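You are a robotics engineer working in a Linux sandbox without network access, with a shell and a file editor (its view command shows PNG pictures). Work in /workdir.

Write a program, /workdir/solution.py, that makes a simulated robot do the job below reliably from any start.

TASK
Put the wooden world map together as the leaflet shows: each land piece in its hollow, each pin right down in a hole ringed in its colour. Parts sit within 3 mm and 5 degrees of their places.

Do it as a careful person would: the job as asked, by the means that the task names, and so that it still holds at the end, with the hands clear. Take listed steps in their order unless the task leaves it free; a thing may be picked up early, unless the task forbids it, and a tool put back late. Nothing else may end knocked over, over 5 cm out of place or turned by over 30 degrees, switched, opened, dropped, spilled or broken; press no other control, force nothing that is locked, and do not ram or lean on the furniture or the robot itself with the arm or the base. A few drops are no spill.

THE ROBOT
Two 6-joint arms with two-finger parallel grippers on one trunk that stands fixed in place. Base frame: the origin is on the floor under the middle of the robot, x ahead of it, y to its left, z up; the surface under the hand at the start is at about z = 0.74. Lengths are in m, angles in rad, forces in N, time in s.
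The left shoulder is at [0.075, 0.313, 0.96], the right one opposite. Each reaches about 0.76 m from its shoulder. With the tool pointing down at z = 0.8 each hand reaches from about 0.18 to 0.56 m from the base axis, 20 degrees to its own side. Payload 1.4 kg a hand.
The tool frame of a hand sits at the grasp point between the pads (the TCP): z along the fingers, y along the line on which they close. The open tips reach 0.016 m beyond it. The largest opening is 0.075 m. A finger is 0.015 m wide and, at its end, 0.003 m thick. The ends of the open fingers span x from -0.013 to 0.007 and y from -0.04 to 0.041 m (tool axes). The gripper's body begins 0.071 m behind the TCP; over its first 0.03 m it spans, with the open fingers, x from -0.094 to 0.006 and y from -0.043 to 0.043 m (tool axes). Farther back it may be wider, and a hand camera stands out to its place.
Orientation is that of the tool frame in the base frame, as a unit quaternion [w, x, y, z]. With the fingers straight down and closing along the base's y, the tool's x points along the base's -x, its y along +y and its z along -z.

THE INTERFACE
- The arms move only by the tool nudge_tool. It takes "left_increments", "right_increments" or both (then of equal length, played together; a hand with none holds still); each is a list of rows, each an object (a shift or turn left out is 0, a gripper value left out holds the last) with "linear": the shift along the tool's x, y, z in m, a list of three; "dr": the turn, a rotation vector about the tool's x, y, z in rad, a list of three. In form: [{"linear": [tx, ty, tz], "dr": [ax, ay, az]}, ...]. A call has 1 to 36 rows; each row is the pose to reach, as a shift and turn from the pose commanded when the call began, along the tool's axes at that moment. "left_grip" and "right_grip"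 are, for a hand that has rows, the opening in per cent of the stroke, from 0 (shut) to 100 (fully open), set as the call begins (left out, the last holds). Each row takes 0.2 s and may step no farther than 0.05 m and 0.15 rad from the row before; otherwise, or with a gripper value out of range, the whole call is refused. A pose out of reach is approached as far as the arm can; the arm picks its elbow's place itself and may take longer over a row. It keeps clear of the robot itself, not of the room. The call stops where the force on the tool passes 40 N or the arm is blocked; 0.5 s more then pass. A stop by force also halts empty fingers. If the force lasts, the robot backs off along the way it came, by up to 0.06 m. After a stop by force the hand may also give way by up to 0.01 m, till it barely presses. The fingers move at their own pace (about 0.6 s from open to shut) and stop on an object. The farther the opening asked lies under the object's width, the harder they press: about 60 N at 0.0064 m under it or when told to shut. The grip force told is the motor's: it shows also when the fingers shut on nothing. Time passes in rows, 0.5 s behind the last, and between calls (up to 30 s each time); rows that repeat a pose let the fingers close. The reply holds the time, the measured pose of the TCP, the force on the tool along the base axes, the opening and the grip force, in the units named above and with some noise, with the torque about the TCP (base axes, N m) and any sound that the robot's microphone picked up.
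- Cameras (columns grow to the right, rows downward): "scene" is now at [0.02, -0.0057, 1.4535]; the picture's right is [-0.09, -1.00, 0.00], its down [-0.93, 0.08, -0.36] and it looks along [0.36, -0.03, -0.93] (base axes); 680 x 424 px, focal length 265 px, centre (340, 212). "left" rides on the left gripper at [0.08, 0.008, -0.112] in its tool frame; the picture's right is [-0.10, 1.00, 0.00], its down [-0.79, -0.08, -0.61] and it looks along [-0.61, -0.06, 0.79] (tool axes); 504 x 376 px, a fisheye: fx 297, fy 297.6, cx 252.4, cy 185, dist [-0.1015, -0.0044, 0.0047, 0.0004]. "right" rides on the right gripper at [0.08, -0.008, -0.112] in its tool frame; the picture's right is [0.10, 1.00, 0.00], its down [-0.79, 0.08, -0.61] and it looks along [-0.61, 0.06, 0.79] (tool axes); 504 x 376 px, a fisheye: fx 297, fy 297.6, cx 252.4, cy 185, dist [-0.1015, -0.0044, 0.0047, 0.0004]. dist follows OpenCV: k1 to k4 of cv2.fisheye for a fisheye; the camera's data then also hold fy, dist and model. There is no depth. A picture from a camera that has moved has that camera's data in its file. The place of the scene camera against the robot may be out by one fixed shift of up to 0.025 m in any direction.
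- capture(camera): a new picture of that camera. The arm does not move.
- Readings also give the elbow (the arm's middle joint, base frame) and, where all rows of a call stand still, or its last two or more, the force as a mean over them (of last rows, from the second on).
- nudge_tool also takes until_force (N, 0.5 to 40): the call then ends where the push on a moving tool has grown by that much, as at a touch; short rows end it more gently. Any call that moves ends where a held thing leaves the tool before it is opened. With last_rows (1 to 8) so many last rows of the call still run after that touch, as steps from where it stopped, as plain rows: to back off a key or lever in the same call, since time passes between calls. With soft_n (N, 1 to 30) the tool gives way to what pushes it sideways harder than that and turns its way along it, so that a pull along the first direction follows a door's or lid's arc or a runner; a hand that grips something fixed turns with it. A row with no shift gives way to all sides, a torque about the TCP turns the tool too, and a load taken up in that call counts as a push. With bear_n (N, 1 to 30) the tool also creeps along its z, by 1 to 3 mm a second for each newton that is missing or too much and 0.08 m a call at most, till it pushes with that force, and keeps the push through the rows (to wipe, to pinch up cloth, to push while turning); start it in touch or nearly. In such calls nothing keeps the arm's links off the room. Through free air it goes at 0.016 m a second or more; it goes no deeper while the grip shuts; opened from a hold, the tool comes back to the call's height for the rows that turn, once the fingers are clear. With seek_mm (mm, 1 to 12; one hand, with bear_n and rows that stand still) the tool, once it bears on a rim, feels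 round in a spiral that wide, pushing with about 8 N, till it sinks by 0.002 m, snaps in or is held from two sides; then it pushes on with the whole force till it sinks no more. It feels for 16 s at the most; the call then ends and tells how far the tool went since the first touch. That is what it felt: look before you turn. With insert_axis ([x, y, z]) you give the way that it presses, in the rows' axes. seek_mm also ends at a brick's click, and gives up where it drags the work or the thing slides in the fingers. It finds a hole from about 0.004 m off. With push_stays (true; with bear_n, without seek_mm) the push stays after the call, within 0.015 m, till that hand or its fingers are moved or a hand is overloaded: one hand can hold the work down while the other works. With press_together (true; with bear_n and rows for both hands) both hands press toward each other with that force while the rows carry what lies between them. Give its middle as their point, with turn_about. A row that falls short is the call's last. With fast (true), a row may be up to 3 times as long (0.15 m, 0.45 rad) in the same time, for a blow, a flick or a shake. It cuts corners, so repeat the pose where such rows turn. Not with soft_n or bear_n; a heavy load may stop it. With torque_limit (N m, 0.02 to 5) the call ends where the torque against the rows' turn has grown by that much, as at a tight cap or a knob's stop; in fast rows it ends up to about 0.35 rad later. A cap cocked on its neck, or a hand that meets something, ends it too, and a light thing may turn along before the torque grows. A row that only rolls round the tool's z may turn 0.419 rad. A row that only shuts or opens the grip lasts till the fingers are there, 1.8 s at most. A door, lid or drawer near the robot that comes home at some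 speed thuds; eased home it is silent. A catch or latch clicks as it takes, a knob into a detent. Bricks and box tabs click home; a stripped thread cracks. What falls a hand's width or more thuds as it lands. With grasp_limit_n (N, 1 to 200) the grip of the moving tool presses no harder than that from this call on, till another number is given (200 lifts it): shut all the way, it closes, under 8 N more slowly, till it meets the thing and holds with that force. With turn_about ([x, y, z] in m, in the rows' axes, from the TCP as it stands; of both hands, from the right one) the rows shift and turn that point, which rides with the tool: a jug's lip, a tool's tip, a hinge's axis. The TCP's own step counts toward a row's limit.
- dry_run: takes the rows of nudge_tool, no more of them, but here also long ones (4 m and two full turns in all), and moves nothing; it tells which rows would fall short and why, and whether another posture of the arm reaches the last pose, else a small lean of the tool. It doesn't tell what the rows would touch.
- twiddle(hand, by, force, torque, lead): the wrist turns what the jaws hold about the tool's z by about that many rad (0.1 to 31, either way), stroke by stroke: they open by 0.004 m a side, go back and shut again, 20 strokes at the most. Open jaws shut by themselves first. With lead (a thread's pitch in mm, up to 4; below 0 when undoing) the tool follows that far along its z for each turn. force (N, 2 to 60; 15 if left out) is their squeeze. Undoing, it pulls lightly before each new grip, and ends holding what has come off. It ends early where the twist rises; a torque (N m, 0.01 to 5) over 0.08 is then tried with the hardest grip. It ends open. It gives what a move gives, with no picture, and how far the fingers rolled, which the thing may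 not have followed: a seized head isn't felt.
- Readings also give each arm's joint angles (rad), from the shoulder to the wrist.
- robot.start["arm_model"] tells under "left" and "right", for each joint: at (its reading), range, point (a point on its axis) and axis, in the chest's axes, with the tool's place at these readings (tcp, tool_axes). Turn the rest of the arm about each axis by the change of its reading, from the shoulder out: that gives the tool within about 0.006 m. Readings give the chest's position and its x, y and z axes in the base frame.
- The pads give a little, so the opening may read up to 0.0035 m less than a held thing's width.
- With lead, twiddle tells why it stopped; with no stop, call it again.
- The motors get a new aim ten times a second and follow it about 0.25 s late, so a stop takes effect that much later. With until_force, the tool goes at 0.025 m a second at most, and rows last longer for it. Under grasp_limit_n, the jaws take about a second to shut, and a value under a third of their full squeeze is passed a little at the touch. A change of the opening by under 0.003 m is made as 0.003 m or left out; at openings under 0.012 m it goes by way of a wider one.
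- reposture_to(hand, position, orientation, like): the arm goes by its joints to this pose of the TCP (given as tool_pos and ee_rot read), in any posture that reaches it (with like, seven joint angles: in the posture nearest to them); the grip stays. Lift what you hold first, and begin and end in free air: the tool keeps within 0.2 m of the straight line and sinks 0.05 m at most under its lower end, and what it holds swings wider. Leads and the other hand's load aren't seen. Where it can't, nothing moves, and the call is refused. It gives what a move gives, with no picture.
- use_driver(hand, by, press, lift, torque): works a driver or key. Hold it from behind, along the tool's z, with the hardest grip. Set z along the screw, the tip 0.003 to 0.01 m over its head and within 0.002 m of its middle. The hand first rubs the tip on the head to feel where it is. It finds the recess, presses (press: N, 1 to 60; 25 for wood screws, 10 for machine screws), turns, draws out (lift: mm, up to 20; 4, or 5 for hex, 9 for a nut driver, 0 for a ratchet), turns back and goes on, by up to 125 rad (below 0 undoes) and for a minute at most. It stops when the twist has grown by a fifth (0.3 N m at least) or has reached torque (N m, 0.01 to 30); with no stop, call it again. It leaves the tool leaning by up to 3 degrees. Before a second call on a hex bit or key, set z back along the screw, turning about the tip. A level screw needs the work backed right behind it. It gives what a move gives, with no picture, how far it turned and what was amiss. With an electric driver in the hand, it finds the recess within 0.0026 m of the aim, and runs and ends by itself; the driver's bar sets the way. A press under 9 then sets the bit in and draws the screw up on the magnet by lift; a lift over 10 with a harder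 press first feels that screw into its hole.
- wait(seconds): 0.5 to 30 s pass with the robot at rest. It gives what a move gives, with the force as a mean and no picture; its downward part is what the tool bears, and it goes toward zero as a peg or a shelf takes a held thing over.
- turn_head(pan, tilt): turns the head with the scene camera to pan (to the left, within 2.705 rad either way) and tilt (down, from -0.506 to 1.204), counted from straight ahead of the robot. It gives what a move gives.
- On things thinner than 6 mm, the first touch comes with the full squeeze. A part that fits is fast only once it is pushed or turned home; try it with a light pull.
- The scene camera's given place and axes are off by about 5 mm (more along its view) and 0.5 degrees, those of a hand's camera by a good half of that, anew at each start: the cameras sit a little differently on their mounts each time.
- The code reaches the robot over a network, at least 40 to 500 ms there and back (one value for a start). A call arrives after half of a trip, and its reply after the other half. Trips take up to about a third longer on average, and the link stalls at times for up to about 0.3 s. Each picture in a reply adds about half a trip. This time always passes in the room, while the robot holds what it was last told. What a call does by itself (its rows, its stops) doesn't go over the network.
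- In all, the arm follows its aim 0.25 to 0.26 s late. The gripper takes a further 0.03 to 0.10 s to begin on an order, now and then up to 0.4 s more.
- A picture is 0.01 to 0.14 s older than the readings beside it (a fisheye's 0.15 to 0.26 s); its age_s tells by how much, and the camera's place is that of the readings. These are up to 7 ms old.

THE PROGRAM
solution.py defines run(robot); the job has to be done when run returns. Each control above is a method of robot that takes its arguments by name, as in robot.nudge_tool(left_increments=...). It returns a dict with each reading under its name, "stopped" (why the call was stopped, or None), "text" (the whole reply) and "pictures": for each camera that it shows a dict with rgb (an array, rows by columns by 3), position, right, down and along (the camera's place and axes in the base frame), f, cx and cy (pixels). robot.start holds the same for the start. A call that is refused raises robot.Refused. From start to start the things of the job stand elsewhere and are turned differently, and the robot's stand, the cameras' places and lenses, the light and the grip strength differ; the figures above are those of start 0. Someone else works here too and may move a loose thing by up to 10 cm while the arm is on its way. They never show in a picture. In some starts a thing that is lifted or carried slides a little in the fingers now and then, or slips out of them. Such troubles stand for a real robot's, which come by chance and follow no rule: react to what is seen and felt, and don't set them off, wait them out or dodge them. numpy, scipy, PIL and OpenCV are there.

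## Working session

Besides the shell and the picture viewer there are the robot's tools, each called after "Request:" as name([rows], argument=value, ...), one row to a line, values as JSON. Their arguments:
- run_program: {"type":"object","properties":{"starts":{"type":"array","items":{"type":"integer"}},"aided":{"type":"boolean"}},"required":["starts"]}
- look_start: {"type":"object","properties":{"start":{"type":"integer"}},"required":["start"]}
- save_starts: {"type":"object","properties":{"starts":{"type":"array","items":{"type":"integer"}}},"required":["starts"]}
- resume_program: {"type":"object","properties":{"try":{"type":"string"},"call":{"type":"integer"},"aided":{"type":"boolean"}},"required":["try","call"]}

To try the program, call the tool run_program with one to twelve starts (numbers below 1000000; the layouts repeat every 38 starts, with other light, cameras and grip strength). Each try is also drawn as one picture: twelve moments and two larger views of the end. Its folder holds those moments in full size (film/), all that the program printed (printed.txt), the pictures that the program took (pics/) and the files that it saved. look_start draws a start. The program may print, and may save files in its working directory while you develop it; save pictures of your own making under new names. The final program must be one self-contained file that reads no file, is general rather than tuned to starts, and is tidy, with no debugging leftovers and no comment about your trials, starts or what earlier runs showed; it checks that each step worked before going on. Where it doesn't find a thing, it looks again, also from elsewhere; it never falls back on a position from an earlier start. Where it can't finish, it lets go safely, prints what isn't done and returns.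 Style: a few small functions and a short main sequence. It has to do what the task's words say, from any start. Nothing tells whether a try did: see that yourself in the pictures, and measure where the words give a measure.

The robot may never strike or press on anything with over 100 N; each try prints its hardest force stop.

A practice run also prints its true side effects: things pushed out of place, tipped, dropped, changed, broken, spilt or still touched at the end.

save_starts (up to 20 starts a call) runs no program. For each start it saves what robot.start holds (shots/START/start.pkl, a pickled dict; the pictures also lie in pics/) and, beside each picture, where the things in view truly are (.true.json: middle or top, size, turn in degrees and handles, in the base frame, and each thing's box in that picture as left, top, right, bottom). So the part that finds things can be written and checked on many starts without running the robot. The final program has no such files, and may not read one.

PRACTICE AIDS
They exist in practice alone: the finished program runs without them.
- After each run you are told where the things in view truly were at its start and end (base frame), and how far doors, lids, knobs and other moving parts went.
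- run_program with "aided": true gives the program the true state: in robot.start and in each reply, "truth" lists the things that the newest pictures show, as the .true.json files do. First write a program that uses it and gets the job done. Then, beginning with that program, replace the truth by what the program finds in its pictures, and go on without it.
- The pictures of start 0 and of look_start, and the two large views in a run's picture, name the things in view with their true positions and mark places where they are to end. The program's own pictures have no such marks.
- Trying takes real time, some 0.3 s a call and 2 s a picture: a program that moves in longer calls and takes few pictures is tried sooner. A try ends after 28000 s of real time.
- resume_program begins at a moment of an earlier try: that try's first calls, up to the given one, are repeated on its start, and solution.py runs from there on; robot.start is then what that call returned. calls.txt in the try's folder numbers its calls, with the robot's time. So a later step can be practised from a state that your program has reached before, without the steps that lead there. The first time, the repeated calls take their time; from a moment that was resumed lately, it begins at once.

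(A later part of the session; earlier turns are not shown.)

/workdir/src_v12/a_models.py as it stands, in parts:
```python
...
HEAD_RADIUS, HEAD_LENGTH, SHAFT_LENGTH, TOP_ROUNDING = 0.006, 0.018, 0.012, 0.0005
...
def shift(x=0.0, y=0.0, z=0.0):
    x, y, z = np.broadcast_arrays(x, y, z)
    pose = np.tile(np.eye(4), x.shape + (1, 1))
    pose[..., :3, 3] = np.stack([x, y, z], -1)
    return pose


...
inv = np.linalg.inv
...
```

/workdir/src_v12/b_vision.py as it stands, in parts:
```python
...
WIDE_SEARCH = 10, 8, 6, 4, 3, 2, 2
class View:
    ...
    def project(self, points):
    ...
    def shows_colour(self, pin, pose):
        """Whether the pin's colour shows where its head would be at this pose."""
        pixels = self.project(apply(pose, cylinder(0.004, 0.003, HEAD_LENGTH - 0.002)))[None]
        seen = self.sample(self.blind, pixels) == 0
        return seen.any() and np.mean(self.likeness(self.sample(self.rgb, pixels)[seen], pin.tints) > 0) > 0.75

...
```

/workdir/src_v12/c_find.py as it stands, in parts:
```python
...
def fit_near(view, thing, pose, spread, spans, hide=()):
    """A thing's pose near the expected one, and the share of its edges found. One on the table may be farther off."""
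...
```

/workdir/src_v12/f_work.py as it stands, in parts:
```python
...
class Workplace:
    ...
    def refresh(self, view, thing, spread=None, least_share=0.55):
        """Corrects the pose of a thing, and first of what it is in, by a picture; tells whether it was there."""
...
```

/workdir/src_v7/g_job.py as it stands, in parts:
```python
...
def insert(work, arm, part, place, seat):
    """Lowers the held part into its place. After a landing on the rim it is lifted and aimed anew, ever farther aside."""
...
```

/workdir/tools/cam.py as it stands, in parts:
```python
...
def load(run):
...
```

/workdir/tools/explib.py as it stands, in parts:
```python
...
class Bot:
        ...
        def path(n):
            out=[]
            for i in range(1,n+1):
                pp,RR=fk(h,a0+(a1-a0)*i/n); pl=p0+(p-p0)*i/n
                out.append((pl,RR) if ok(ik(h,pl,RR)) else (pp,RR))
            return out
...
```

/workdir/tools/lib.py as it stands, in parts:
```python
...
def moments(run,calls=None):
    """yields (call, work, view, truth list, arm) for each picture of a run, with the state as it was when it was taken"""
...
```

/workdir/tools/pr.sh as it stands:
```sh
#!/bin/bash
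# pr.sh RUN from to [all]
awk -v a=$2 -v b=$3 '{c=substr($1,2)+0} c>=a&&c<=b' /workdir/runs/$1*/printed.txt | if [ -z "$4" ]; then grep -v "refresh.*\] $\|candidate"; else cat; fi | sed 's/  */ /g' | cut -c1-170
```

View /workdir/v/m.png

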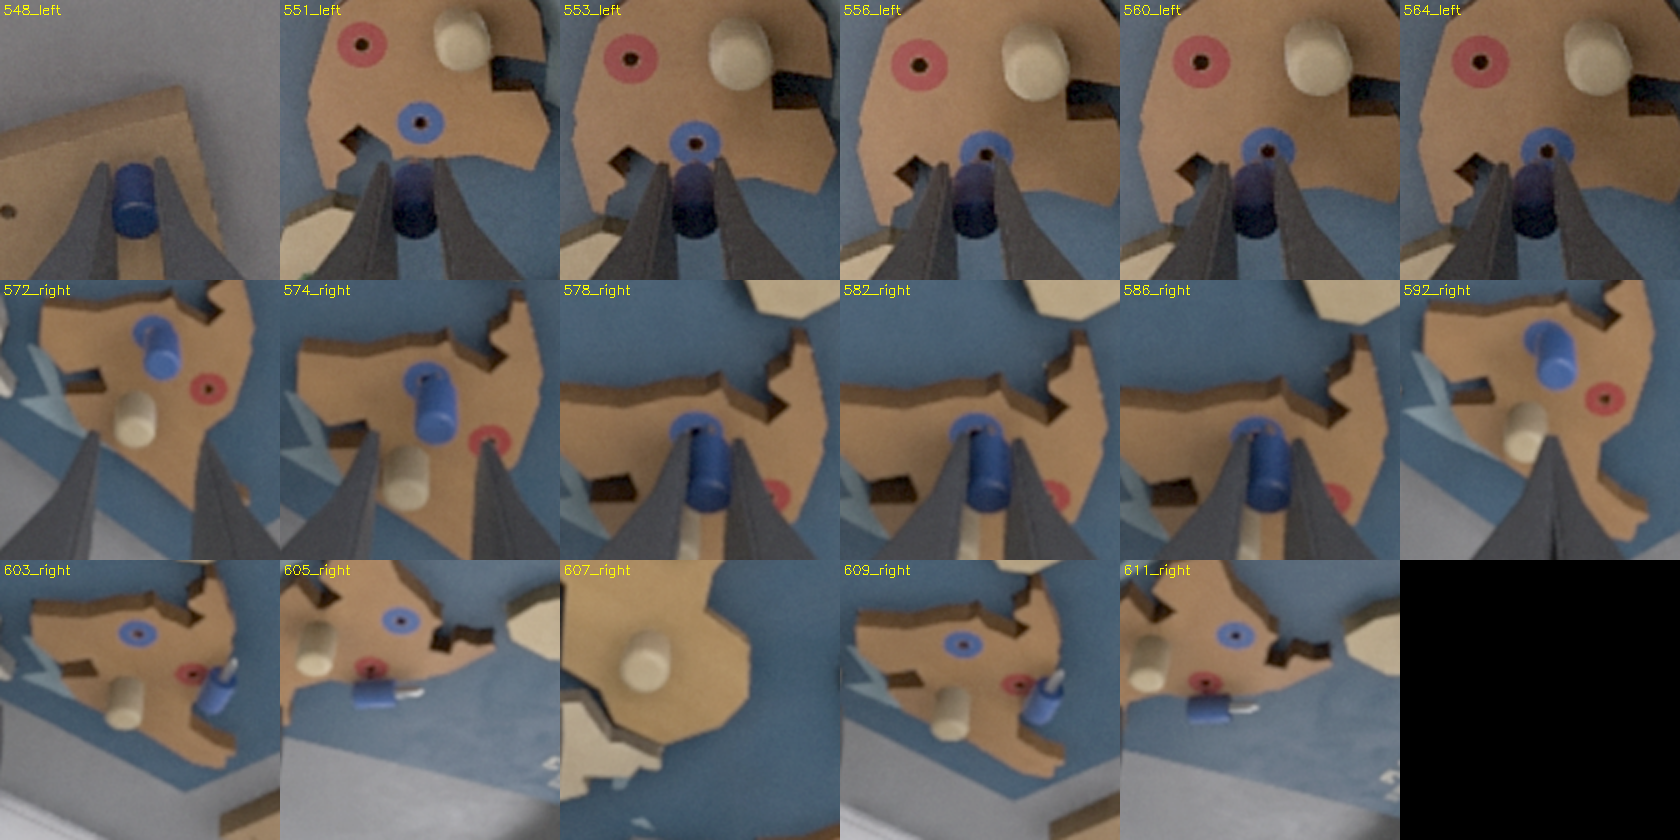

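```bash
cd /workdir && cat tools/lib.py | head -60; cat > tools/t_637.py <<'E'
import sys,re; sys.path.insert(0,'/workdir/tools')
import lib
from lib import *
lib.note=lambda *a:None
ims=[]
for c,w,v,T,a in moments('045_start637',{317,328}):
    p=[p for p in w.pins if p.within in w.holes and p.colour=='yellow' and p.within.within.name=='Asia'][0]
    hole=p.within
    print(c,w.refresh(v,hole))
    img=v.rgb.copy()
    ctr=v.project(hole.pose[None,:3,3])[0].astype(int)
    S=7
    crop=cv2.resize(img[ctr[1]-45:ctr[1]+45,ctr[0]-45:ctr[0]+45],None,fx=S,fy=S,interpolation=cv2.INTER_CUBIC)
    for tilt in (0.005,0.1):
        spread = [0.0003, 0.0003, 0.004, tilt, tilt, 0.005, 0.5]
        for pose in hole.pose @ shift(z=[0, 0.004, 0.008]):
            po,sh=fit_near(v,p,pose,spread,WIDE_SEARCH[3:])
            print(tilt,round(sh,2),((inv(hole.pose) @ po @ shift(z=HEAD_LENGTH))[:3, 3] - [0, 0, HEAD_LENGTH - TOP_ROUNDING])*1000,v.shows_colour(p,po))
    ims.append(np.clip(crop,0,255).astype('uint8')[...,::-1])
cv2.imwrite('/workdir/v/m.png',np.hstack(ims))
E
python tools/t_637.py
```

```text
import glob,pickle,sys,json
for _f in sorted(glob.glob('/workdir/src/[a-z]_*.py')): exec(compile(open(_f).read(),_f,'exec'))
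np.set_printoptions(precision=2, suppress=True, linewidth=220)
def note(*a): print('   ',*a)
def load_pic(png):
    d=json.load(open(png[:-4]+'.json')); d['rgb']=cv2.imread(png)[...,::-1].copy(); return d
def truth_of(start):
    out={}
    for f in glob.glob(f'/workdir/shots/{start%38}/pics/*.true.json'):
        d=json.load(open(f))
        for t in [v for v in d.values() if isinstance(v,list)][0]: out[(t['name'],tuple(t['centre']))]=t
    return list(out.values())
NAMES={'Greenland':'greenland piece','South America':'south america piece','North America':'north america piece','Australia':'australia piece','Europe':'europe piece','Africa':'africa piece','Asia':'asia piece','board':'map board'}
def tpose(t): return shift(t['centre'][0],t['centre'][1],t['foot_top_z'][0])@turn('z',np.radians(t['yaw']))
def tw(a,b): return to_twist(inv(a)@b)*1000
class _R: pass
def pics_of(run): return sorted(glob.glob(f'/workdir/runs/{run}/pics/*.png'),key=lambda f:(int(f.split('/')[-1].split('_')[0]),f))
def truth(p): return ''
def moments(run,calls=None):
    """yields (call, work, view, truth list, arm) for each picture of a run, with the state as it was when it was taken"""
    start,log=pickle.load(open(f'/workdir/runs/{run}/log.pkl','rb')); states=pickle.load(open(f'/workdir/runs/{run}/states.pkl','rb'))
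    r=_R(); r.start=start; w=Workplace(r); caps=[i for i,e in enumerate(log) if e[0]=='capture']; fs=pics_of(run)[-len(caps):]
    things,places=[w.board,w.holder,w.leaflet,*w.pieces,*w.pins],[*(p.hollow for p in w.pieces),*w.holes,*w.holder.holes,*w.arms,None]
    for i,f in zip(caps,fs):
        if i+1 not in states or calls is not None and i+1 not in calls: continue
        st=states[i+1]; cam=log[i][1]['camera']
        for t,(o,k) in zip(things,st['things']): t.offset,t.within=o,places[k]
        for a,d in zip(w.arms,st['arms']): vars(a).update(d)
        vars(w).update(st['work']); pic=dict(log[i][2]['pictures'][cam],rgb=cv2.imread(f)[...,::-1].copy())
        if cam=='scene':
            v=View(pic); v.pose,v.grey=w.head_error@v.pose,v.table_grey(); a=None
        else:
            a=w.arms[cam=='right']; v=View(pic,a.tool@a.mount); v.cover_hand(a.tool,a.opening); v.grey=a.grey
        yield i+1,w,v,log[i][2].get('truth') or [],a
def draw(v,things,box=None,sc=5,**k):
    im=cv2.resize((255*(v.rgb/255.)**0.8).clip(0,255).astype('uint8')[...,::-1],None,fx=sc,fy=sc,interpolation=cv2.INTER_CUBIC)
    for t,pose in things:
        P=v.project(apply(pose,t.edges(apply(inv(pose),v.pose[None,:3,3])[0],**k)[:,:3]))
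        for p,b in zip(P,v.sample(v.blind,P[None])[0]): cv2.circle(im,tuple(int(c) for c in (p+.5)*sc),1,(255,0,255) if b else (0,255,0),-1)
        if isinstance(t,Pin): cv2.circle(im,tuple(int(c) for c in (v.project(apply(pose,t.marks))[0]+.5)*sc),3,(255,255,0),1)
    if box:
        c=np.int32(np.clip(P.mean(0),box,np.array(v.rgb.shape[1::-1])-box)); im=im[(c[1]-box)*sc:(c[1]+box)*sc,(c[0]-box)*sc:(c[0]+box)*sc]
    return im
317 True
0.005 1.0 [0.51 0.37 1.87] True
0.005 1.0 [0.53 0.36 1.9 ] True
0.005 0.34 [0.57 0.41 8.5 ] True
0.1 1.0 [ 1.58 -0.69  2.57] True
0.1 1.0 [ 1.75 -0.9   2.76] True
0.1 0.36 [1.19 1.03 8.07] True
328 True
0.005 1.0 [-0.04 -0.03  0.38] True
0.005 0.6 [-0.1  -0.04  6.19] True
0.005 0.53 [-0.12 -0.08  6.77] True
0.1 1.0 [ 0.85 -1.25  1.24] True
0.1 0.58 [-1.96  1.9   5.02] True
0.1 0.58 [-1.95  1.84  5.24] True
```

View /workdir/v/m.png

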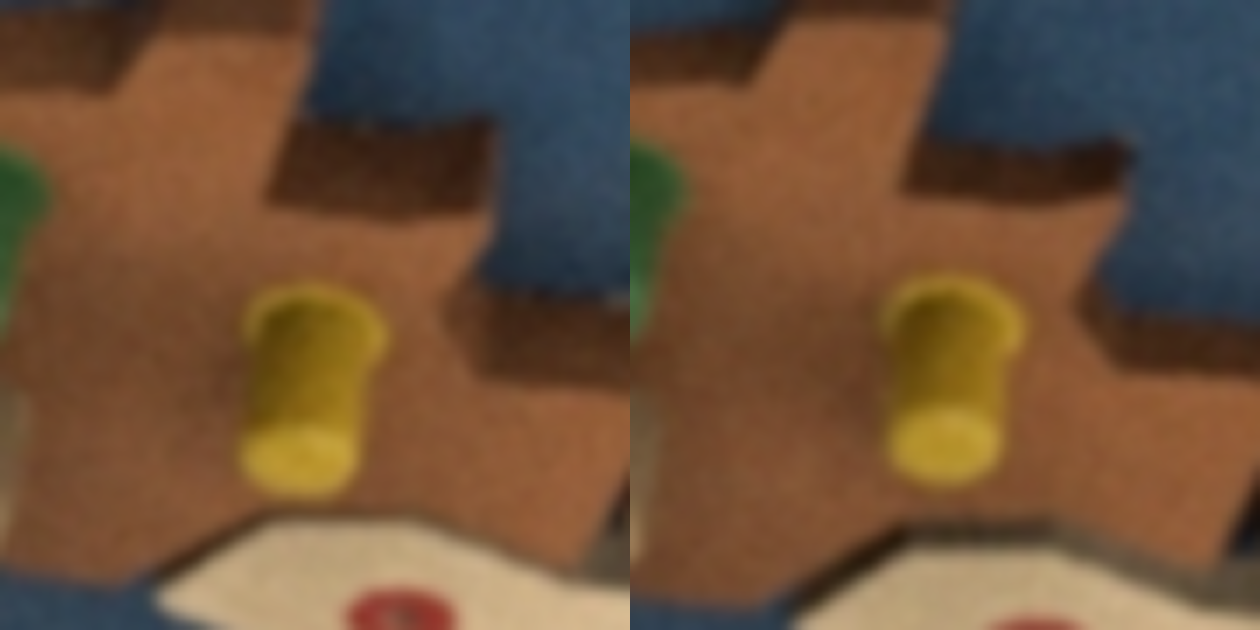

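```bash
cd /workdir && cat > tools/t_637b.py <<'E'
import pickle
start,log=pickle.load(open('/workdir/runs/045_start637/log.pkl','rb'))
for i,e in enumerate(log):
    if e[0]=='capture' and 215<=i+1<=330:
        T=e[2].get('truth') or []
        s=[(t['name'][:8],t['centre'],t['foot_top_z'],t.get('tilt'),t['yaw']) for t in T if 'asia' in t['name']]
        if s: print(i+1,s)
E
python tools/t_637b.py | cut -c1-200; bash tools/pr.sh 045_start637 275 302 | cut -c1-200
```

```text
217 [('asia pie', [0.405, -0.123, 0.77], [0.754, 0.786], 0, -91.0)]
219 [('asia pie', [0.405, -0.123, 0.77], [0.754, 0.786], 0, -91.0)]
221 [('asia pie', [0.405, -0.123, 0.77], [0.754, 0.786], 0, -91.0)]
225 [('asia pie', [0.405, -0.123, 0.77], [0.754, 0.786], 0, -91.0)]
232 [('asia pie', [0.405, -0.123, 0.77], [0.754, 0.786], 0, -91.0)]
239 [('asia pie', [0.405, -0.123, 0.77], [0.754, 0.786], 0, -91.0)]
243 [('asia pie', [0.405, -0.123, 0.77], [0.754, 0.786], 0, -91.0)]
245 [('asia pie', [0.405, -0.123, 0.77], [0.754, 0.786], 0, -91.0)]
249 [('asia pie', [0.405, -0.123, 0.77], [0.754, 0.786], 0, -91.0)]
252 [('asia pie', [0.405, -0.123, 0.77], [0.754, 0.786], 0, -91.0)]
254 [('asia pie', [0.405, -0.123, 0.77], [0.754, 0.786], 0, -91.0)]
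256 [('asia pie', [0.405, -0.123, 0.77], [0.754, 0.786], 0, -91.0)]
260 [('asia pie', [0.405, -0.123, 0.77], [0.754, 0.786], 0, -91.0)]
267 [('asia pie', [0.405, -0.123, 0.77], [0.754, 0.786], 0, -91.0)]
275 [('asia pie', [0.405, -0.123, 0.77], [0.754, 0.786], 0, -91.0)]
279 [('asia pie', [0.405, -0.123, 0.77], [0.754, 0.786], 0, -91.0)]
281 [('asia pie', [0.405, -0.123, 0.77], [0.754, 0.786], 0, -91.0)]
285 [('asia pie', [0.405, -0.123, 0.77], [0.754, 0.786], 0, -91.0)]
288 [('asia pie', [0.405, -0.123, 0.77], [0.754, 0.786], 0, -91.0)]
290 [('asia pie', [0.405, -0.123, 0.77], [0.754, 0.786], 0, -91.0)]
292 [('asia pie', [0.405, -0.123, 0.77], [0.754, 0.786], 0, -91.0)]
295 [('asia pie', [0.404, -0.123, 0.773], [0.753, 0.793], 3, -91.0)]
298 [('asia pie', [0.404, -0.124, 0.774], [0.753, 0.795], 4, -90.0)]
302 [('asia pie', [0.404, -0.124, 0.775], [0.756, 0.793], 2, -91.0)]
309 [('asia pie', [0.404, -0.123, 0.774], [0.753, 0.795], 4, -91.0)]
317 [('asia pie', [0.405, -0.123, 0.773], [0.753, 0.793], 3, -91.0)]
319 [('asia pie', [0.405, -0.123, 0.773], [0.753, 0.793], 3, -91.0)]
328 [('asia pie', [0.405, -0.123, 0.77], [0.754, 0.786], 0, -91.0)]
 [275 p97 t578] refresh green pin 0.49 [ 0.03 0.04 10.11 -0.01 -0.17 -0. ] LOW
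 [275 p97 t578] CHECK green pin proud 0.3 T[0.39, -0.126] [0.756, 0.786] t0
 [275 p97 t578] BRING yellow pin hole in Asia cpu 21
 [275 p97 t578] plan yellow pin left to hole in Asia [ 0.38 -0.09] cost 0.31 hold 0 lean 0.01 leeway 0.0
 [280 p98 t594] at [-1.61 0.47 -4.07 -9.09 -6.63 -0.34] [-0.6 -0.4 0.1]
 [283 p99 t597] at [ 0.41 -0.73 0.12 3.97 4.22 -0.17] [-2.1 -0.4 -0.3]
 [284 p99 t599] width 12.0 10.6
 [290 p102 t610] refresh yellow pin 0.45 [-0.04 0.05 0.03 -0.05 -0.02 0. ] LOW
 [290 p102 t610] refresh yellow pin UNSEEN
 [290 p102 t610] INSERT yellow pin [-0.29 -1.05 17.33] [ 2.03 -6.01 2.07] [-0.3 1.1 -0.1] T[0.384, -0.088] [0.773, 0.803] t0
 [292 p103 t614] refresh yellow pin UNSEEN
 [292 p103 t614] INSERT yellow pin [ 0.02 -1.15 12.58] [-5.05 -8.31 -5.29] [-1.4 1.2 5.1] T[0.384, -0.088] [0.768, 0.798] t1
 [295 p104 t622] refresh yellow pin UNSEEN
 [295 p104 t622] INSERT yellow pin [ 1.84 0.29 10.6 ] [-12.77 -20.61 -20.18] [-0.4 0. 6.9] T[0.384, -0.087] [0.769, 0.799] t1
 [298 p105 t629] refresh yellow pin UNSEEN
 [298 p105 t629] INSERT yellow pin [1.57 0.23 9.92] [ -4.43 -18.78 -18.3 ] [ 0. -1. 7.8] T[0.384, -0.088] [0.769, 0.799] t1
 [300 p105 t635] PUSHED 1 [ 1.25 40.97 5.64 7.99 -20.65 -0.95] [-0.8 0.8 4.4] 23
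 [302 p106 t637] INSERT yellow pin [1.66 0.35 0.41] pushed T[0.383, -0.088] [0.761, 0.791] t1
```

Request:
run_program(starts=[646,649,652,655,658,661,664,667,670,673,676,679], aided=false)

```text
start 646: the program ran to its end; ended at 1363 s after 583 calls; force stops 0; side effects: none; picture: runs/046_start646/film.png
truly, at the start (base frame, m): map board middle [0.381, -0.069, 0.749], turned -86.0 degrees; north america piece middle [0.271, 0.289, 0.756], turned -88.0 degrees; south america piece middle [0.314, 0.43, 0.747], turned 88.0 degrees; greenland piece middle [0.434, 0.226, 0.747], turned 136.0 degrees; africa piece middle [0.442, -0.41, 0.756], turned -102.0 degrees; europe piece middle [0.541, -0.574, 0.747], turned 114.0 degrees; asia piece middle [0.283, -0.436, 0.756], turned -84.0 degrees; australia piece middle [0.673, -0.391, 0.747], turned 46.0 degrees; blue map pin middle [0.515, 0.307, 0.761], turned -56.0 degrees; green map pin middle [0.535, 0.277, 0.761], turned -56.0 degrees; red map pin middle [0.556, 0.248, 0.761], turned -56.0 degrees; yellow map pin middle [0.576, 0.218, 0.761], turned -56.0 degrees; blue map pin middle [0.545, 0.327, 0.761], turned -56.0 degrees; green map pin middle [0.565, 0.298, 0.761], turned -56.0 degrees; red map pin middle [0.585, 0.268, 0.761], turned -56.0 degrees; yellow map pin middle [0.606, 0.238, 0.761], turned -56.0 degrees
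truly, at the end (base frame, m): map board middle [0.381, -0.069, 0.749], turned -86.0 degrees; north america piece middle [0.412, 0.071, 0.77], turned -86.0 degrees; south america piece middle [0.326, 0.002, 0.761], turned -86.0 degrees; greenland piece middle [0.46, -0.004, 0.761], turned -87.0 degrees; africa piece middle [0.364, -0.084, 0.77], turned -86.0 degrees; europe piece middle [0.441, -0.087, 0.761], turned -87.0 degrees; asia piece middle [0.43, -0.185, 0.77], turned -86.0 degrees; australia piece middle [0.335, -0.223, 0.761], turned -86.0 degrees; blue map pin middle [0.409, 0.041, 0.771], turned -116.0 degrees; green map pin middle [0.339, 0.003, 0.771], turned -176.0 degrees; red map pin middle [0.408, 0.072, 0.771], turned -176.0 degrees; yellow map pin middle [0.339, -0.096, 0.771], turned -96.0 degrees; blue map pin middle [0.336, -0.223, 0.771], turned -116.0 degrees; green map pin middle [0.415, -0.189, 0.771], turned -105.0 degrees; red map pin middle [0.443, -0.101, 0.771], turned -106.0 degrees; yellow map pin middle [0.407, -0.151, 0.771], turned -98.0 degrees
The map is complete.

start 649: the program ran to its end; ended at 1309 s after 573 calls; force stops 0; side effects: none; picture: runs/046_start649/film.png
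truly, at the start (base frame, m): map board middle [0.375, -0.157, 0.749], turned -90.0 degrees; north america piece middle [0.252, 0.213, 0.756], turned -76.0 degrees; south america piece middle [0.38, 0.259, 0.747], turned -170.0 degrees; greenland piece middle [0.35, 0.14, 0.747], turned -81.0 degrees; africa piece middle [0.46, -0.46, 0.756], turned 3.0 degrees; europe piece middle [0.523, -0.593, 0.747], turned 138.0 degrees; asia piece middle [0.286, -0.58, 0.756], turned -107.0 degrees; australia piece middle [0.628, -0.423, 0.747], turned -169.0 degrees; blue map pin middle [0.549, 0.241, 0.761], turned -127.0 degrees; green map pin middle [0.527, 0.212, 0.761], turned -127.0 degrees; red map pin middle [0.505, 0.183, 0.761], turned -127.0 degrees; yellow map pin middle [0.483, 0.155, 0.761], turned -127.0 degrees; blue map pin middle [0.577, 0.219, 0.761], turned -127.0 degrees; green map pin middle [0.556, 0.19, 0.761], turned -127.0 degrees; red map pin middle [0.534, 0.162, 0.761], turned -127.0 degrees; yellow map pin middle [0.512, 0.133, 0.761], turned -127.0 degrees
truly, at the end (base frame, m): map board middle [0.375, -0.157, 0.749], turned -90.0 degrees; north america piece middle [0.414, -0.017, 0.77], turned -90.0 degrees; south america piece middle [0.324, -0.082, 0.761], turned -90.0 degrees; greenland piece middle [0.458, -0.097, 0.761], turned -89.0 degrees; africa piece middle [0.357, -0.17, 0.77], turned -89.0 degrees; europe piece middle [0.434, -0.179, 0.761], turned -90.0 degrees; asia piece middle [0.416, -0.277, 0.77], turned -90.0 degrees; australia piece middle [0.32, -0.308, 0.761], turned -90.0 degrees; blue map pin middle [0.321, -0.309, 0.771], turned 171.0 degrees; red map pin middle [0.435, -0.193, 0.771], turned -159.0 degrees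; blue map pin middle [0.409, -0.047, 0.771], turned -170.0 degrees; green map pin middle [0.336, -0.082, 0.771], turned 1.0 degrees; red map pin middle [0.411, -0.016, 0.771], turned 40.0 degrees
The map is complete.

start 652: the program ran to its end; ended at 1290 s after 570 calls; force stops 0; side effects: none; picture: runs/046_start652/film.png
truly, at the start (base frame, m): map board middle [0.325, -0.128, 0.749], turned -93.0 degrees; north america piece middle [0.282, 0.222, 0.756], turned -88.0 degrees; south america piece middle [0.261, 0.348, 0.747], turned 108.0 degrees; greenland piece middle [0.42, 0.219, 0.747], turned -59.0 degrees; africa piece middle [0.417, -0.45, 0.756], turned -94.0 degrees; europe piece middle [0.473, -0.607, 0.747], turned 12.0 degrees; asia piece middle [0.251, -0.48, 0.756], turned -91.0 degrees; australia piece middle [0.562, -0.38, 0.747], turned -10.0 degrees; blue map pin middle [0.548, 0.294, 0.761], turned -114.0 degrees; green map pin middle [0.534, 0.262, 0.761], turned -114.0 degrees; red map pin middle [0.519, 0.229, 0.761], turned -114.0 degrees; yellow map pin middle [0.504, 0.196, 0.761], turned -114.0 degrees; blue map pin middle [0.581, 0.28, 0.761], turned -114.0 degrees; green map pin middle [0.567, 0.247, 0.761], turned -114.0 degrees; red map pin middle [0.552, 0.214, 0.761], turned -114.0 degrees; yellow map pin middle [0.537, 0.181, 0.761], turned -114.0 degrees
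truly, at the end (base frame, m): map board middle [0.325, -0.128, 0.749], turned -93.0 degrees; north america piece middle [0.373, 0.009, 0.77], turned -94.0 degrees; south america piece middle [0.279, -0.05, 0.761], turned -94.0 degrees; greenland piece middle [0.411, -0.072, 0.761], turned -93.0 degrees; africa piece middle [0.306, -0.139, 0.77], turned -93.0 degrees; europe piece middle [0.382, -0.153, 0.761], turned -93.0 degrees; asia piece middle [0.359, -0.249, 0.77], turned -93.0 degrees; australia piece middle [0.26, -0.274, 0.761], turned -93.0 degrees; blue map pin middle [0.261, -0.275, 0.771], turned 178.0 degrees; green map pin middle [0.291, -0.05, 0.771], turned -104.0 degrees; red map pin middle [0.369, 0.011, 0.771], turned 176.0 degrees; yellow map pin middle [0.28, -0.148, 0.771], turned 86.0 degrees; blue map pin middle [0.366, -0.021, 0.771], turned -44.0 degrees; green map pin middle [0.344, -0.252, 0.771], turned -173.0 degrees; red map pin middle [0.382, -0.167, 0.771], turned -153.0 degrees; yellow map pin middle [0.34, -0.212, 0.771], turned -164.0 degrees
The map is complete.

start 655: the program ran to its end; ended at 1498 s after 657 calls; force stops 0; side effects: none; picture: runs/046_start655/film.png
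truly, at the start (base frame, m): map board middle [0.362, -0.128, 0.749], turned -93.0 degrees; north america piece middle [0.244, 0.255, 0.756], turned -93.0 degrees; south america piece middle [0.333, 0.38, 0.747], turned -101.0 degrees; greenland piece middle [0.405, 0.214, 0.747], turned 130.0 degrees; africa piece middle [0.364, -0.435, 0.756], turned -76.0 degrees; europe piece middle [0.546, -0.539, 0.747], turned -155.0 degrees; asia piece middle [0.229, -0.484, 0.756], turned -92.0 degrees; australia piece middle [0.533, -0.451, 0.747], turned -116.0 degrees; blue map pin middle [0.519, 0.252, 0.761], turned -82.0 degrees; green map pin middle [0.523, 0.216, 0.761], turned -82.0 degrees; red map pin middle [0.528, 0.181, 0.761], turned -82.0 degrees; yellow map pin middle [0.509, 0.148, 0.746], turned 6.0 degrees; blue map pin middle [0.554, 0.257, 0.761], turned -82.0 degrees; green map pin middle [0.559, 0.221, 0.761], turned -82.0 degrees; red map pin middle [0.564, 0.185, 0.761], turned -82.0 degrees; yellow map pin middle [0.569, 0.15, 0.761], turned -82.0 degrees
truly, at the end (base frame, m): map board middle [0.362, -0.128, 0.749], turned -93.0 degrees; north america piece middle [0.409, 0.009, 0.77], turned -93.0 degrees; south america piece middle [0.317, -0.05, 0.761], turned -93.0 degrees; greenland piece middle [0.448, -0.071, 0.761], turned -93.0 degrees; africa piece middle [0.343, -0.139, 0.77], turned -93.0 degrees; europe piece middle [0.42, -0.153, 0.761], turned -93.0 degrees; asia piece middle [0.398, -0.25, 0.77], turned -93.0 degrees; australia piece middle [0.299, -0.276, 0.761], turned -93.0 degrees; blue map pin middle [0.403, -0.021, 0.771], turned -98.0 degrees; green map pin middle [0.329, -0.051, 0.771], turned -93.0 degrees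; red map pin middle [0.406, 0.011, 0.771], turned -18.0 degrees; yellow map pin middle [0.317, -0.149, 0.773], turned 95.0 degrees; blue map pin middle [0.3, -0.276, 0.771], turned -153.0 degrees; green map pin middle [0.383, -0.252, 0.771], turned -133.0 degrees; red map pin middle [0.42, -0.167, 0.771], turned -147.0 degrees; yellow map pin middle [0.379, -0.213, 0.771], turned -123.0 degrees
The map is complete.

start 658: the program ran to its end; ended at 1233 s after 548 calls; force stops 0; side effects: none; picture: runs/046_start658/film.png
truly, at the start (base frame, m): map board middle [0.322, -0.122, 0.749], turned -91.0 degrees; north america piece middle [0.271, 0.207, 0.756], turned -90.0 degrees; south america piece middle [0.298, 0.382, 0.747], turned -101.0 degrees; greenland piece middle [0.427, 0.213, 0.747], turned 34.0 degrees; africa piece middle [0.349, -0.47, 0.756], turned -76.0 degrees; europe piece middle [0.317, -0.641, 0.747], turned -115.0 degrees; asia piece middle [0.186, -0.503, 0.756], turned -100.0 degrees; australia piece middle [0.459, -0.495, 0.747], turned 136.0 degrees; blue map pin middle [0.58, 0.24, 0.761], turned -77.0 degrees; green map pin middle [0.588, 0.205, 0.761], turned -77.0 degrees; red map pin middle [0.596, 0.169, 0.761], turned -77.0 degrees; yellow map pin middle [0.604, 0.134, 0.761], turned -77.0 degrees; blue map pin middle [0.615, 0.248, 0.761], turned -77.0 degrees; green map pin middle [0.623, 0.213, 0.761], turned -77.0 degrees; red map pin middle [0.631, 0.178, 0.761], turned -77.0 degrees; yellow map pin middle [0.639, 0.143, 0.761], turned -77.0 degrees
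truly, at the end (base frame, m): map board middle [0.322, -0.122, 0.749], turned -91.0 degrees; north america piece middle [0.365, 0.015, 0.77], turned -91.0 degrees; south america piece middle [0.273, -0.046, 0.761], turned -91.0 degrees; greenland piece middle [0.406, -0.064, 0.761], turned -91.0 degrees; africa piece middle [0.304, -0.134, 0.77], turned -91.0 degrees; europe piece middle [0.38, -0.146, 0.761], turned -91.0 degrees; asia piece middle [0.361, -0.242, 0.77], turned -91.0 degrees; australia piece middle [0.262, -0.271, 0.761], turned -91.0 degrees; blue map pin middle [0.359, -0.014, 0.771], turned -21.0 degrees; green map pin middle [0.285, -0.046, 0.771], turned -21.0 degrees; red map pin middle [0.362, 0.017, 0.771], turned -102.0 degrees; yellow map pin middle [0.278, -0.145, 0.771], turned -130.0 degrees; blue map pin middle [0.263, -0.272, 0.771], turned -142.0 degrees; green map pin middle [0.346, -0.245, 0.771], turned -132.0 degrees; red map pin middle [0.381, -0.16, 0.771], turned -121.0 degrees; yellow map pin middle [0.341, -0.206, 0.771], turned -121.0 degrees
The map is complete.

start 661: the program ran to its end; ended at 1066 s after 518 calls; force stops 1, the hardest at 47 N; side effects: none; picture: runs/046_start661/film.png
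truly, at the start (base frame, m): map board middle [0.41, -0.006, 0.749], turned -86.0 degrees; north america piece middle [0.314, 0.303, 0.756], turned -83.0 degrees; south america piece middle [0.373, 0.44, 0.747], turned 113.0 degrees; greenland piece middle [0.445, 0.303, 0.747], turned -150.0 degrees; africa piece middle [0.515, -0.341, 0.756], turned -87.0 degrees; europe piece middle [0.592, -0.494, 0.747], turned -178.0 degrees; asia piece middle [0.365, -0.382, 0.756], turned -87.0 degrees; australia piece middle [0.637, -0.323, 0.747], turned 113.0 degrees; blue map pin middle [0.517, 0.419, 0.761], turned -86.0 degrees; green map pin middle [0.519, 0.383, 0.761], turned -86.0 degrees; red map pin middle [0.522, 0.347, 0.761], turned -86.0 degrees; yellow map pin middle [0.524, 0.311, 0.761], turned -86.0 degrees; blue map pin middle [0.553, 0.421, 0.761], turned -86.0 degrees; green map pin middle [0.555, 0.385, 0.761], turned -86.0 degrees; red map pin middle [0.558, 0.349, 0.761], turned -86.0 degrees; yellow map pin middle [0.56, 0.313, 0.761], turned -86.0 degrees
truly, at the end (base frame, m): map board middle [0.41, -0.006, 0.749], turned -86.0 degrees; north america piece middle [0.44, 0.134, 0.77], turned -86.0 degrees; south america piece middle [0.354, 0.065, 0.761], turned -87.0 degrees; greenland piece middle [0.488, 0.06, 0.761], turned -86.0 degrees; africa piece middle [0.392, -0.02, 0.77], turned -86.0 degrees; europe piece middle [0.47, -0.024, 0.761], turned -86.0 degrees; asia piece middle [0.459, -0.122, 0.77], turned -86.0 degrees; australia piece middle [0.364, -0.16, 0.761], turned -86.0 degrees; blue map pin middle [0.437, 0.104, 0.771], turned -155.0 degrees; green map pin middle [0.366, 0.066, 0.771], turned -137.0 degrees; red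 map pin middle [0.437, 0.136, 0.771], turned -115.0 degrees; yellow map pin middle [0.368, -0.033, 0.771], turned -135.0 degrees; blue map pin middle [0.365, -0.16, 0.771], turned -157.0 degrees; green map pin middle [0.444, -0.126, 0.771], turned -147.0 degrees; red map pin middle [0.472, -0.038, 0.771], turned -136.0 degrees; yellow map pin middle [0.436, -0.088, 0.771], turned -136.0 degrees
The map is complete.

start 664: the program ran to its end; ended at 1377 s after 639 calls; force stops 0; side effects: none; picture: runs/046_start664/film.png
truly, at the start (base frame, m): map board middle [0.323, -0.134, 0.749], turned 84.0 degrees; north america piece middle [0.235, 0.252, 0.756], turned -84.0 degrees; south america piece middle [0.364, 0.336, 0.747], turned -24.0 degrees; greenland piece middle [0.336, 0.155, 0.747], turned -59.0 degrees; africa piece middle [0.346, -0.429, 0.756], turned -95.0 degrees; europe piece middle [0.397, -0.536, 0.747], turned -99.0 degrees; asia piece middle [0.172, -0.521, 0.756], turned -93.0 degrees; australia piece middle [0.542, -0.438, 0.747], turned -15.0 degrees; blue map pin middle [0.48, 0.26, 0.761], turned -94.0 degrees; green map pin middle [0.478, 0.224, 0.761], turned -94.0 degrees; red map pin middle [0.475, 0.188, 0.761], turned -94.0 degrees; yellow map pin middle [0.473, 0.152, 0.761], turned -94.0 degrees; blue map pin middle [0.516, 0.258, 0.761], turned -94.0 degrees; green map pin middle [0.514, 0.222, 0.761], turned -94.0 degrees; red map pin middle [0.511, 0.186, 0.761], turned -94.0 degrees; yellow map pin middle [0.508, 0.15, 0.761], turned -94.0 degrees
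truly, at the end (base frame, m): map board middle [0.323, -0.134, 0.749], turned 84.0 degrees; north america piece middle [0.268, -0.268, 0.77], turned 84.0 degrees; south america piece middle [0.364, -0.215, 0.761], turned 84.0 degrees; greenland piece middle [0.235, -0.186, 0.761], turned 84.0 degrees; africa piece middle [0.342, -0.124, 0.77], turned 84.0 degrees; europe piece middle [0.267, -0.106, 0.761], turned 84.0 degrees; asia piece middle [0.294, -0.011, 0.77], turned 84.0 degrees; australia piece middle [0.394, 0.009, 0.761], turned 84.0 degrees; blue map pin middle [0.276, -0.239, 0.771], turned -156.0 degrees; green map pin middle [0.352, -0.213, 0.771], turned -136.0 degrees; red map pin middle [0.272, -0.27, 0.771], turned -156.0 degrees; yellow map pin middle [0.368, -0.116, 0.771], turned -17.0 degrees; blue map pin middle [0.393, 0.009, 0.771], turned -126.0 degrees; green map pin middle [0.309, -0.009, 0.771], turned -137.0 degrees; red map pin middle [0.267, -0.092, 0.771], turned -137.0 degrees; yellow map pin middle [0.311, -0.049, 0.771], turned -116.0 degrees
The map is complete.

start 667: the program ran to its end; ended at 1236 s after 577 calls; force stops 0; side effects: none; picture: runs/046_start667/film.png
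truly, at the start (base frame, m): map board middle [0.351, -0.159, 0.749], turned -95.0 degrees; north america piece middle [0.34, 0.162, 0.756], turned -87.0 degrees; south america piece middle [0.331, 0.309, 0.747], turned -140.0 degrees; greenland piece middle [0.449, 0.169, 0.747], turned -83.0 degrees; africa piece middle [0.442, -0.489, 0.756], turned -65.0 degrees; europe piece middle [0.474, -0.635, 0.747], turned 44.0 degrees; asia piece middle [0.284, -0.512, 0.756], turned -88.0 degrees; australia piece middle [0.554, -0.403, 0.747], turned -56.0 degrees; blue map pin middle [0.531, 0.27, 0.761], turned -98.0 degrees; green map pin middle [0.526, 0.234, 0.761], turned -98.0 degrees; red map pin middle [0.521, 0.198, 0.761], turned -98.0 degrees; yellow map pin middle [0.516, 0.163, 0.761], turned -98.0 degrees; blue map pin middle [0.567, 0.264, 0.761], turned -98.0 degrees; green map pin middle [0.562, 0.229, 0.761], turned -98.0 degrees; red map pin middle [0.557, 0.193, 0.761], turned -98.0 degrees; yellow map pin middle [0.551, 0.158, 0.761], turned -98.0 degrees
truly, at the end (base frame, m): map board middle [0.351, -0.159, 0.749], turned -95.0 degrees; north america piece middle [0.404, -0.025, 0.77], turned -96.0 degrees; south america piece middle [0.308, -0.079, 0.761], turned -96.0 degrees; greenland piece middle [0.44, -0.107, 0.761], turned -96.0 degrees; africa piece middle [0.331, -0.171, 0.77], turned -95.0 degrees; europe piece middle [0.407, -0.187, 0.761], turned -95.0 degrees; asia piece middle [0.381, -0.282, 0.77], turned -96.0 degrees; australia piece middle [0.282, -0.303, 0.761], turned -95.0 degrees; blue map pin middle [0.283, -0.304, 0.771], turned -155.0 degrees; green map pin middle [0.366, -0.283, 0.771], turned -155.0 degrees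; red map pin middle [0.407, -0.202, 0.771], turned -145.0 degrees; yellow map pin middle [0.364, -0.244, 0.771], turned -136.0 degrees; blue map pin middle [0.396, -0.054, 0.771], turned 64.0 degrees; green map pin middle [0.321, -0.08, 0.771], turned -96.0 degrees; red map pin middle [0.401, -0.023, 0.771], turned -96.0 degrees; yellow map pin middle [0.305, -0.179, 0.771], turned -145.0 degrees
The map is complete.

start 670: the program ran to its end; ended at 1470 s after 593 calls; force stops 0; side effects: none; picture: runs/046_start670/film.png
truly, at the start (base frame, m): map board middle [0.428, 0.043, 0.749], turned -85.0 degrees; north america piece middle [0.298, 0.351, 0.756], turned -70.0 degrees; south america piece middle [0.557, 0.54, 0.747], turned -115.0 degrees; greenland piece middle [0.445, 0.32, 0.747], turned -152.0 degrees; africa piece middle [0.553, -0.269, 0.756], turned -78.0 degrees; europe piece middle [0.529, -0.376, 0.747], turned -179.0 degrees; asia piece middle [0.369, -0.366, 0.756], turned -97.0 degrees; australia piece middle [0.635, -0.058, 0.747], turned -30.0 degrees; blue map pin middle [0.443, 0.377, 0.746], turned 174.0 degrees; green map pin middle [0.561, 0.354, 0.761], turned -88.0 degrees; red map pin middle [0.562, 0.318, 0.761], turned -88.0 degrees; blue map pin middle [0.596, 0.391, 0.761], turned -88.0 degrees; green map pin middle [0.597, 0.355, 0.761], turned -88.0 degrees
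truly, at the end (base frame, m): map board middle [0.428, 0.043, 0.749], turned -85.0 degrees; north america piece middle [0.457, 0.185, 0.77], turned -86.0 degrees; south america piece middle [0.373, 0.115, 0.761], turned -86.0 degrees; greenland piece middle [0.506, 0.11, 0.761], turned -85.0 degrees; africa piece middle [0.41, 0.029, 0.77], turned -85.0 degrees; europe piece middle [0.488, 0.026, 0.761], turned -85.0 degrees; asia piece middle [0.478, -0.073, 0.77], turned -86.0 degrees; australia piece middle [0.383, -0.111, 0.761], turned -85.0 degrees; blue map pin middle [0.454, 0.154, 0.771], turned 144.0 degrees; green map pin middle [0.385, 0.116, 0.771], turned 144.0 degrees; red map pin middle [0.454, 0.186, 0.771], turned 175.0 degrees; yellow map pin middle [0.386, 0.016, 0.771], turned -35.0 degrees; blue map pin middle [0.385, -0.111, 0.771], turned -156.0 degrees; green map pin middle [0.463, -0.077, 0.771], turned -136.0 degrees; red map pin middle [0.49, 0.012, 0.771], turned -125.0 degrees; yellow map pin middle [0.455, -0.039, 0.771], turned -126.0 degrees
The map is complete.

start 673: the program ran to its end; ended at 1646 s after 741 calls; force stops 0; side effects: none; picture: runs/046_start673/film.png
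truly, at the start (base frame, m): map board middle [0.363, -0.16, 0.749], turned -84.0 degrees; north america piece middle [0.239, 0.196, 0.756], turned -81.0 degrees; south america piece middle [0.267, 0.332, 0.747], turned 103.0 degrees; greenland piece middle [0.378, 0.19, 0.747], turned -77.0 degrees; africa piece middle [0.437, -0.468, 0.756], turned -114.0 degrees; europe piece middle [0.517, -0.667, 0.747], turned 43.0 degrees; asia piece middle [0.29, -0.522, 0.756], turned -90.0 degrees; australia piece middle [0.55, -0.43, 0.747], turned -72.0 degrees; blue map pin middle [0.462, 0.252, 0.761], turned -85.0 degrees; green map pin middle [0.465, 0.216, 0.761], turned -85.0 degrees; red map pin middle [0.468, 0.18, 0.761], turned -85.0 degrees; yellow map pin middle [0.525, 0.059, 0.746], turned -42.0 degrees; blue map pin middle [0.498, 0.255, 0.761], turned -85.0 degrees; green map pin middle [0.501, 0.219, 0.761], turned -85.0 degrees; red map pin middle [0.504, 0.183, 0.761], turned -85.0 degrees; yellow map pin middle [0.614, 0.183, 0.746], turned 173.0 degrees
truly, at the end (base frame, m): map board middle [0.363, -0.16, 0.749], turned -84.0 degrees; north america piece middle [0.388, -0.018, 0.77], turned -84.0 degrees; south america piece middle [0.306, -0.09, 0.761], turned -84.0 degrees; greenland piece middle [0.439, -0.091, 0.761], turned -83.0 degrees; africa piece middle [0.345, -0.175, 0.77], turned -84.0 degrees; europe piece middle [0.423, -0.177, 0.761], turned -84.0 degrees; asia piece middle [0.416, -0.274, 0.77], turned -84.0 degrees; australia piece middle [0.322, -0.314, 0.761], turned -84.0 degrees; blue map pin middle [0.386, -0.048, 0.771], turned 153.0 degrees; green map pin middle [0.318, -0.089, 0.771], turned -174.0 degrees;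 red map pin middle [0.384, -0.017, 0.771], turned -104.0 degrees; yellow map pin middle [0.392, -0.241, 0.771], turned 60.0 degrees; blue map pin middle [0.323, -0.315, 0.771], turned 150.0 degrees; green map pin middle [0.401, -0.279, 0.771], turned -137.0 degrees; red map pin middle [0.426, -0.191, 0.771], turned -126.0 degrees; yellow map pin middle [0.321, -0.188, 0.771], turned -8.0 degrees
The map is complete.

start 676: the program ran to its end; ended at 1237 s after 556 calls; force stops 0; side effects: none; picture: runs/046_start676/film.png
truly, at the start (base frame, m): map board middle [0.299, -0.073, 0.749], turned -92.0 degrees; north america piece middle [0.229, 0.306, 0.756], turned -89.0 degrees; south america piece middle [0.354, 0.326, 0.747], turned 55.0 degrees; greenland piece middle [0.32, 0.216, 0.747], turned 57.0 degrees; africa piece middle [0.378, -0.415, 0.756], turned -91.0 degrees; europe piece middle [0.441, -0.615, 0.747], turned 138.0 degrees; asia piece middle [0.216, -0.473, 0.756], turned -103.0 degrees; australia piece middle [0.532, -0.452, 0.747], turned 67.0 degrees; blue map pin middle [0.562, 0.254, 0.761], turned -84.0 degrees; green map pin middle [0.566, 0.218, 0.761], turned -84.0 degrees; red map pin middle [0.57, 0.182, 0.761], turned -84.0 degrees; blue map pin middle [0.598, 0.258, 0.761], turned -84.0 degrees; green map pin middle [0.602, 0.222, 0.761], turned -84.0 degrees; red map pin middle [0.606, 0.186, 0.761], turned -84.0 degrees; yellow map pin middle [0.61, 0.15, 0.761], turned -84.0 degrees; map leaflet middle [0.623, -0.133, 0.873], turned -79.0 degrees
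truly, at the end (base frame, m): map board middle [0.299, -0.073, 0.749], turned -92.0 degrees; north america piece middle [0.344, 0.064, 0.77], turned -92.0 degrees; south america piece middle [0.251, 0.005, 0.761], turned -93.0 degrees; greenland piece middle [0.384, -0.017, 0.761], turned -92.0 degrees; africa piece middle [0.279, -0.085, 0.77], turned -93.0 degrees; europe piece middle [0.355, -0.098, 0.761], turned -92.0 degrees; asia piece middle [0.334, -0.195, 0.77], turned -92.0 degrees; australia piece middle [0.236, -0.221, 0.761], turned -93.0 degrees; blue map pin middle [0.338, 0.034, 0.771], turned -13.0 degrees; green map pin middle [0.264, 0.004, 0.771], turned -128.0 degrees; yellow map pin middle [0.254, -0.094, 0.771], turned -142.0 degrees; blue map pin middle [0.237, -0.221, 0.771], turned -152.0 degrees; green map pin middle [0.319, -0.197, 0.771], turned -142.0 degrees; red map pin middle [0.356, -0.112, 0.771], turned -122.0 degrees; yellow map pin middle [0.315, -0.158, 0.771], turned -143.0 degrees
The map is complete.

start 679: the program ran to its end; ended at 1207 s after 507 calls; force stops 0; side effects: none; picture: runs/046_start679/film.png
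truly, at the start (base frame, m): map board middle [0.441, 0.025, 0.749], turned -88.0 degrees; north america piece middle [0.289, 0.376, 0.756], turned -88.0 degrees; south america piece middle [0.406, 0.426, 0.747], turned -79.0 degrees; greenland piece middle [0.43, 0.342, 0.747], turned 92.0 degrees; africa piece middle [0.49, -0.289, 0.756], turned -89.0 degrees; europe piece middle [0.548, -0.465, 0.747], turned 9.0 degrees; asia piece middle [0.355, -0.335, 0.756], turned -80.0 degrees; australia piece middle [0.702, -0.262, 0.747], turned -116.0 degrees; blue map pin middle [0.495, 0.432, 0.761], turned -83.0 degrees; green map pin middle [0.499, 0.396, 0.761], turned -83.0 degrees; red map pin middle [0.504, 0.36, 0.761], turned -83.0 degrees; yellow map pin middle [0.508, 0.324, 0.761], turned -83.0 degrees; blue map pin middle [0.531, 0.436, 0.761], turned -83.0 degrees; green map pin middle [0.535, 0.4, 0.761], turned -83.0 degrees; red map pin middle [0.539, 0.364, 0.761], turned -83.0 degrees; yellow map pin middle [0.543, 0.329, 0.761], turned -83.0 degrees
truly, at the end (base frame, m): map board middle [0.441, 0.025, 0.749], turned -88.0 degrees; north america piece middle [0.475, 0.164, 0.77], turned -88.0 degrees; south america piece middle [0.388, 0.098, 0.761], turned -88.0 degrees; greenland piece middle [0.522, 0.088, 0.761], turned -88.0 degrees; africa piece middle [0.423, 0.011, 0.77], turned -87.0 degrees; europe piece middle [0.499, 0.004, 0.761], turned -88.0 degrees; asia piece middle [0.486, -0.093, 0.77], turned -88.0 degrees; australia piece middle [0.391, -0.128, 0.761], turned -87.0 degrees; blue map pin middle [0.471, 0.134, 0.771], turned -118.0 degrees; green map pin middle [0.401, 0.098, 0.771], turned -108.0 degrees; red map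 pin middle [0.471, 0.166, 0.771], turned -108.0 degrees; yellow map pin middle [0.398, -0.001, 0.771], turned -157.0 degrees; blue map pin middle [0.392, -0.128, 0.771], turned -148.0 degrees; green map pin middle [0.472, -0.097, 0.771], turned -139.0 degrees; red map pin middle [0.501, -0.01, 0.771], turned -128.0 degrees; yellow map pin middle [0.465, -0.058, 0.771], turned -128.0 degrees
The map is complete.
```

Request:
save_starts(starts=[646,649,652,655,658,661,664,667,670,673,676,679])

```text
shots/646: start.pkl, pics/000_scene.true.json, pics/000_right.true.json, pics/000_left.true.json
shots/649: start.pkl, pics/000_scene.true.json, pics/000_right.true.json, pics/000_left.true.json
shots/652: start.pkl, pics/000_scene.true.json, pics/000_right.true.json, pics/000_left.true.json
shots/655: start.pkl, pics/000_scene.true.json, pics/000_right.true.json, pics/000_left.true.json
shots/658: start.pkl, pics/000_scene.true.json, pics/000_right.true.json, pics/000_left.true.json
shots/661: start.pkl, pics/000_scene.true.json, pics/000_right.true.json, pics/000_left.true.json
shots/664: start.pkl, pics/000_scene.true.json, pics/000_right.true.json, pics/000_left.true.json
shots/667: start.pkl, pics/000_scene.true.json, pics/000_right.true.json, pics/000_left.true.json
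shots/670: start.pkl, pics/000_scene.true.json, pics/000_right.true.json, pics/000_left.true.json
shots/673: start.pkl, pics/000_scene.true.json, pics/000_right.true.json, pics/000_left.true.json
shots/676: start.pkl, pics/000_scene.true.json, pics/000_right.true.json, pics/000_left.true.json
shots/679: start.pkl, pics/000_scene.true.json, pics/000_right.true.json, pics/000_left.true.json
```

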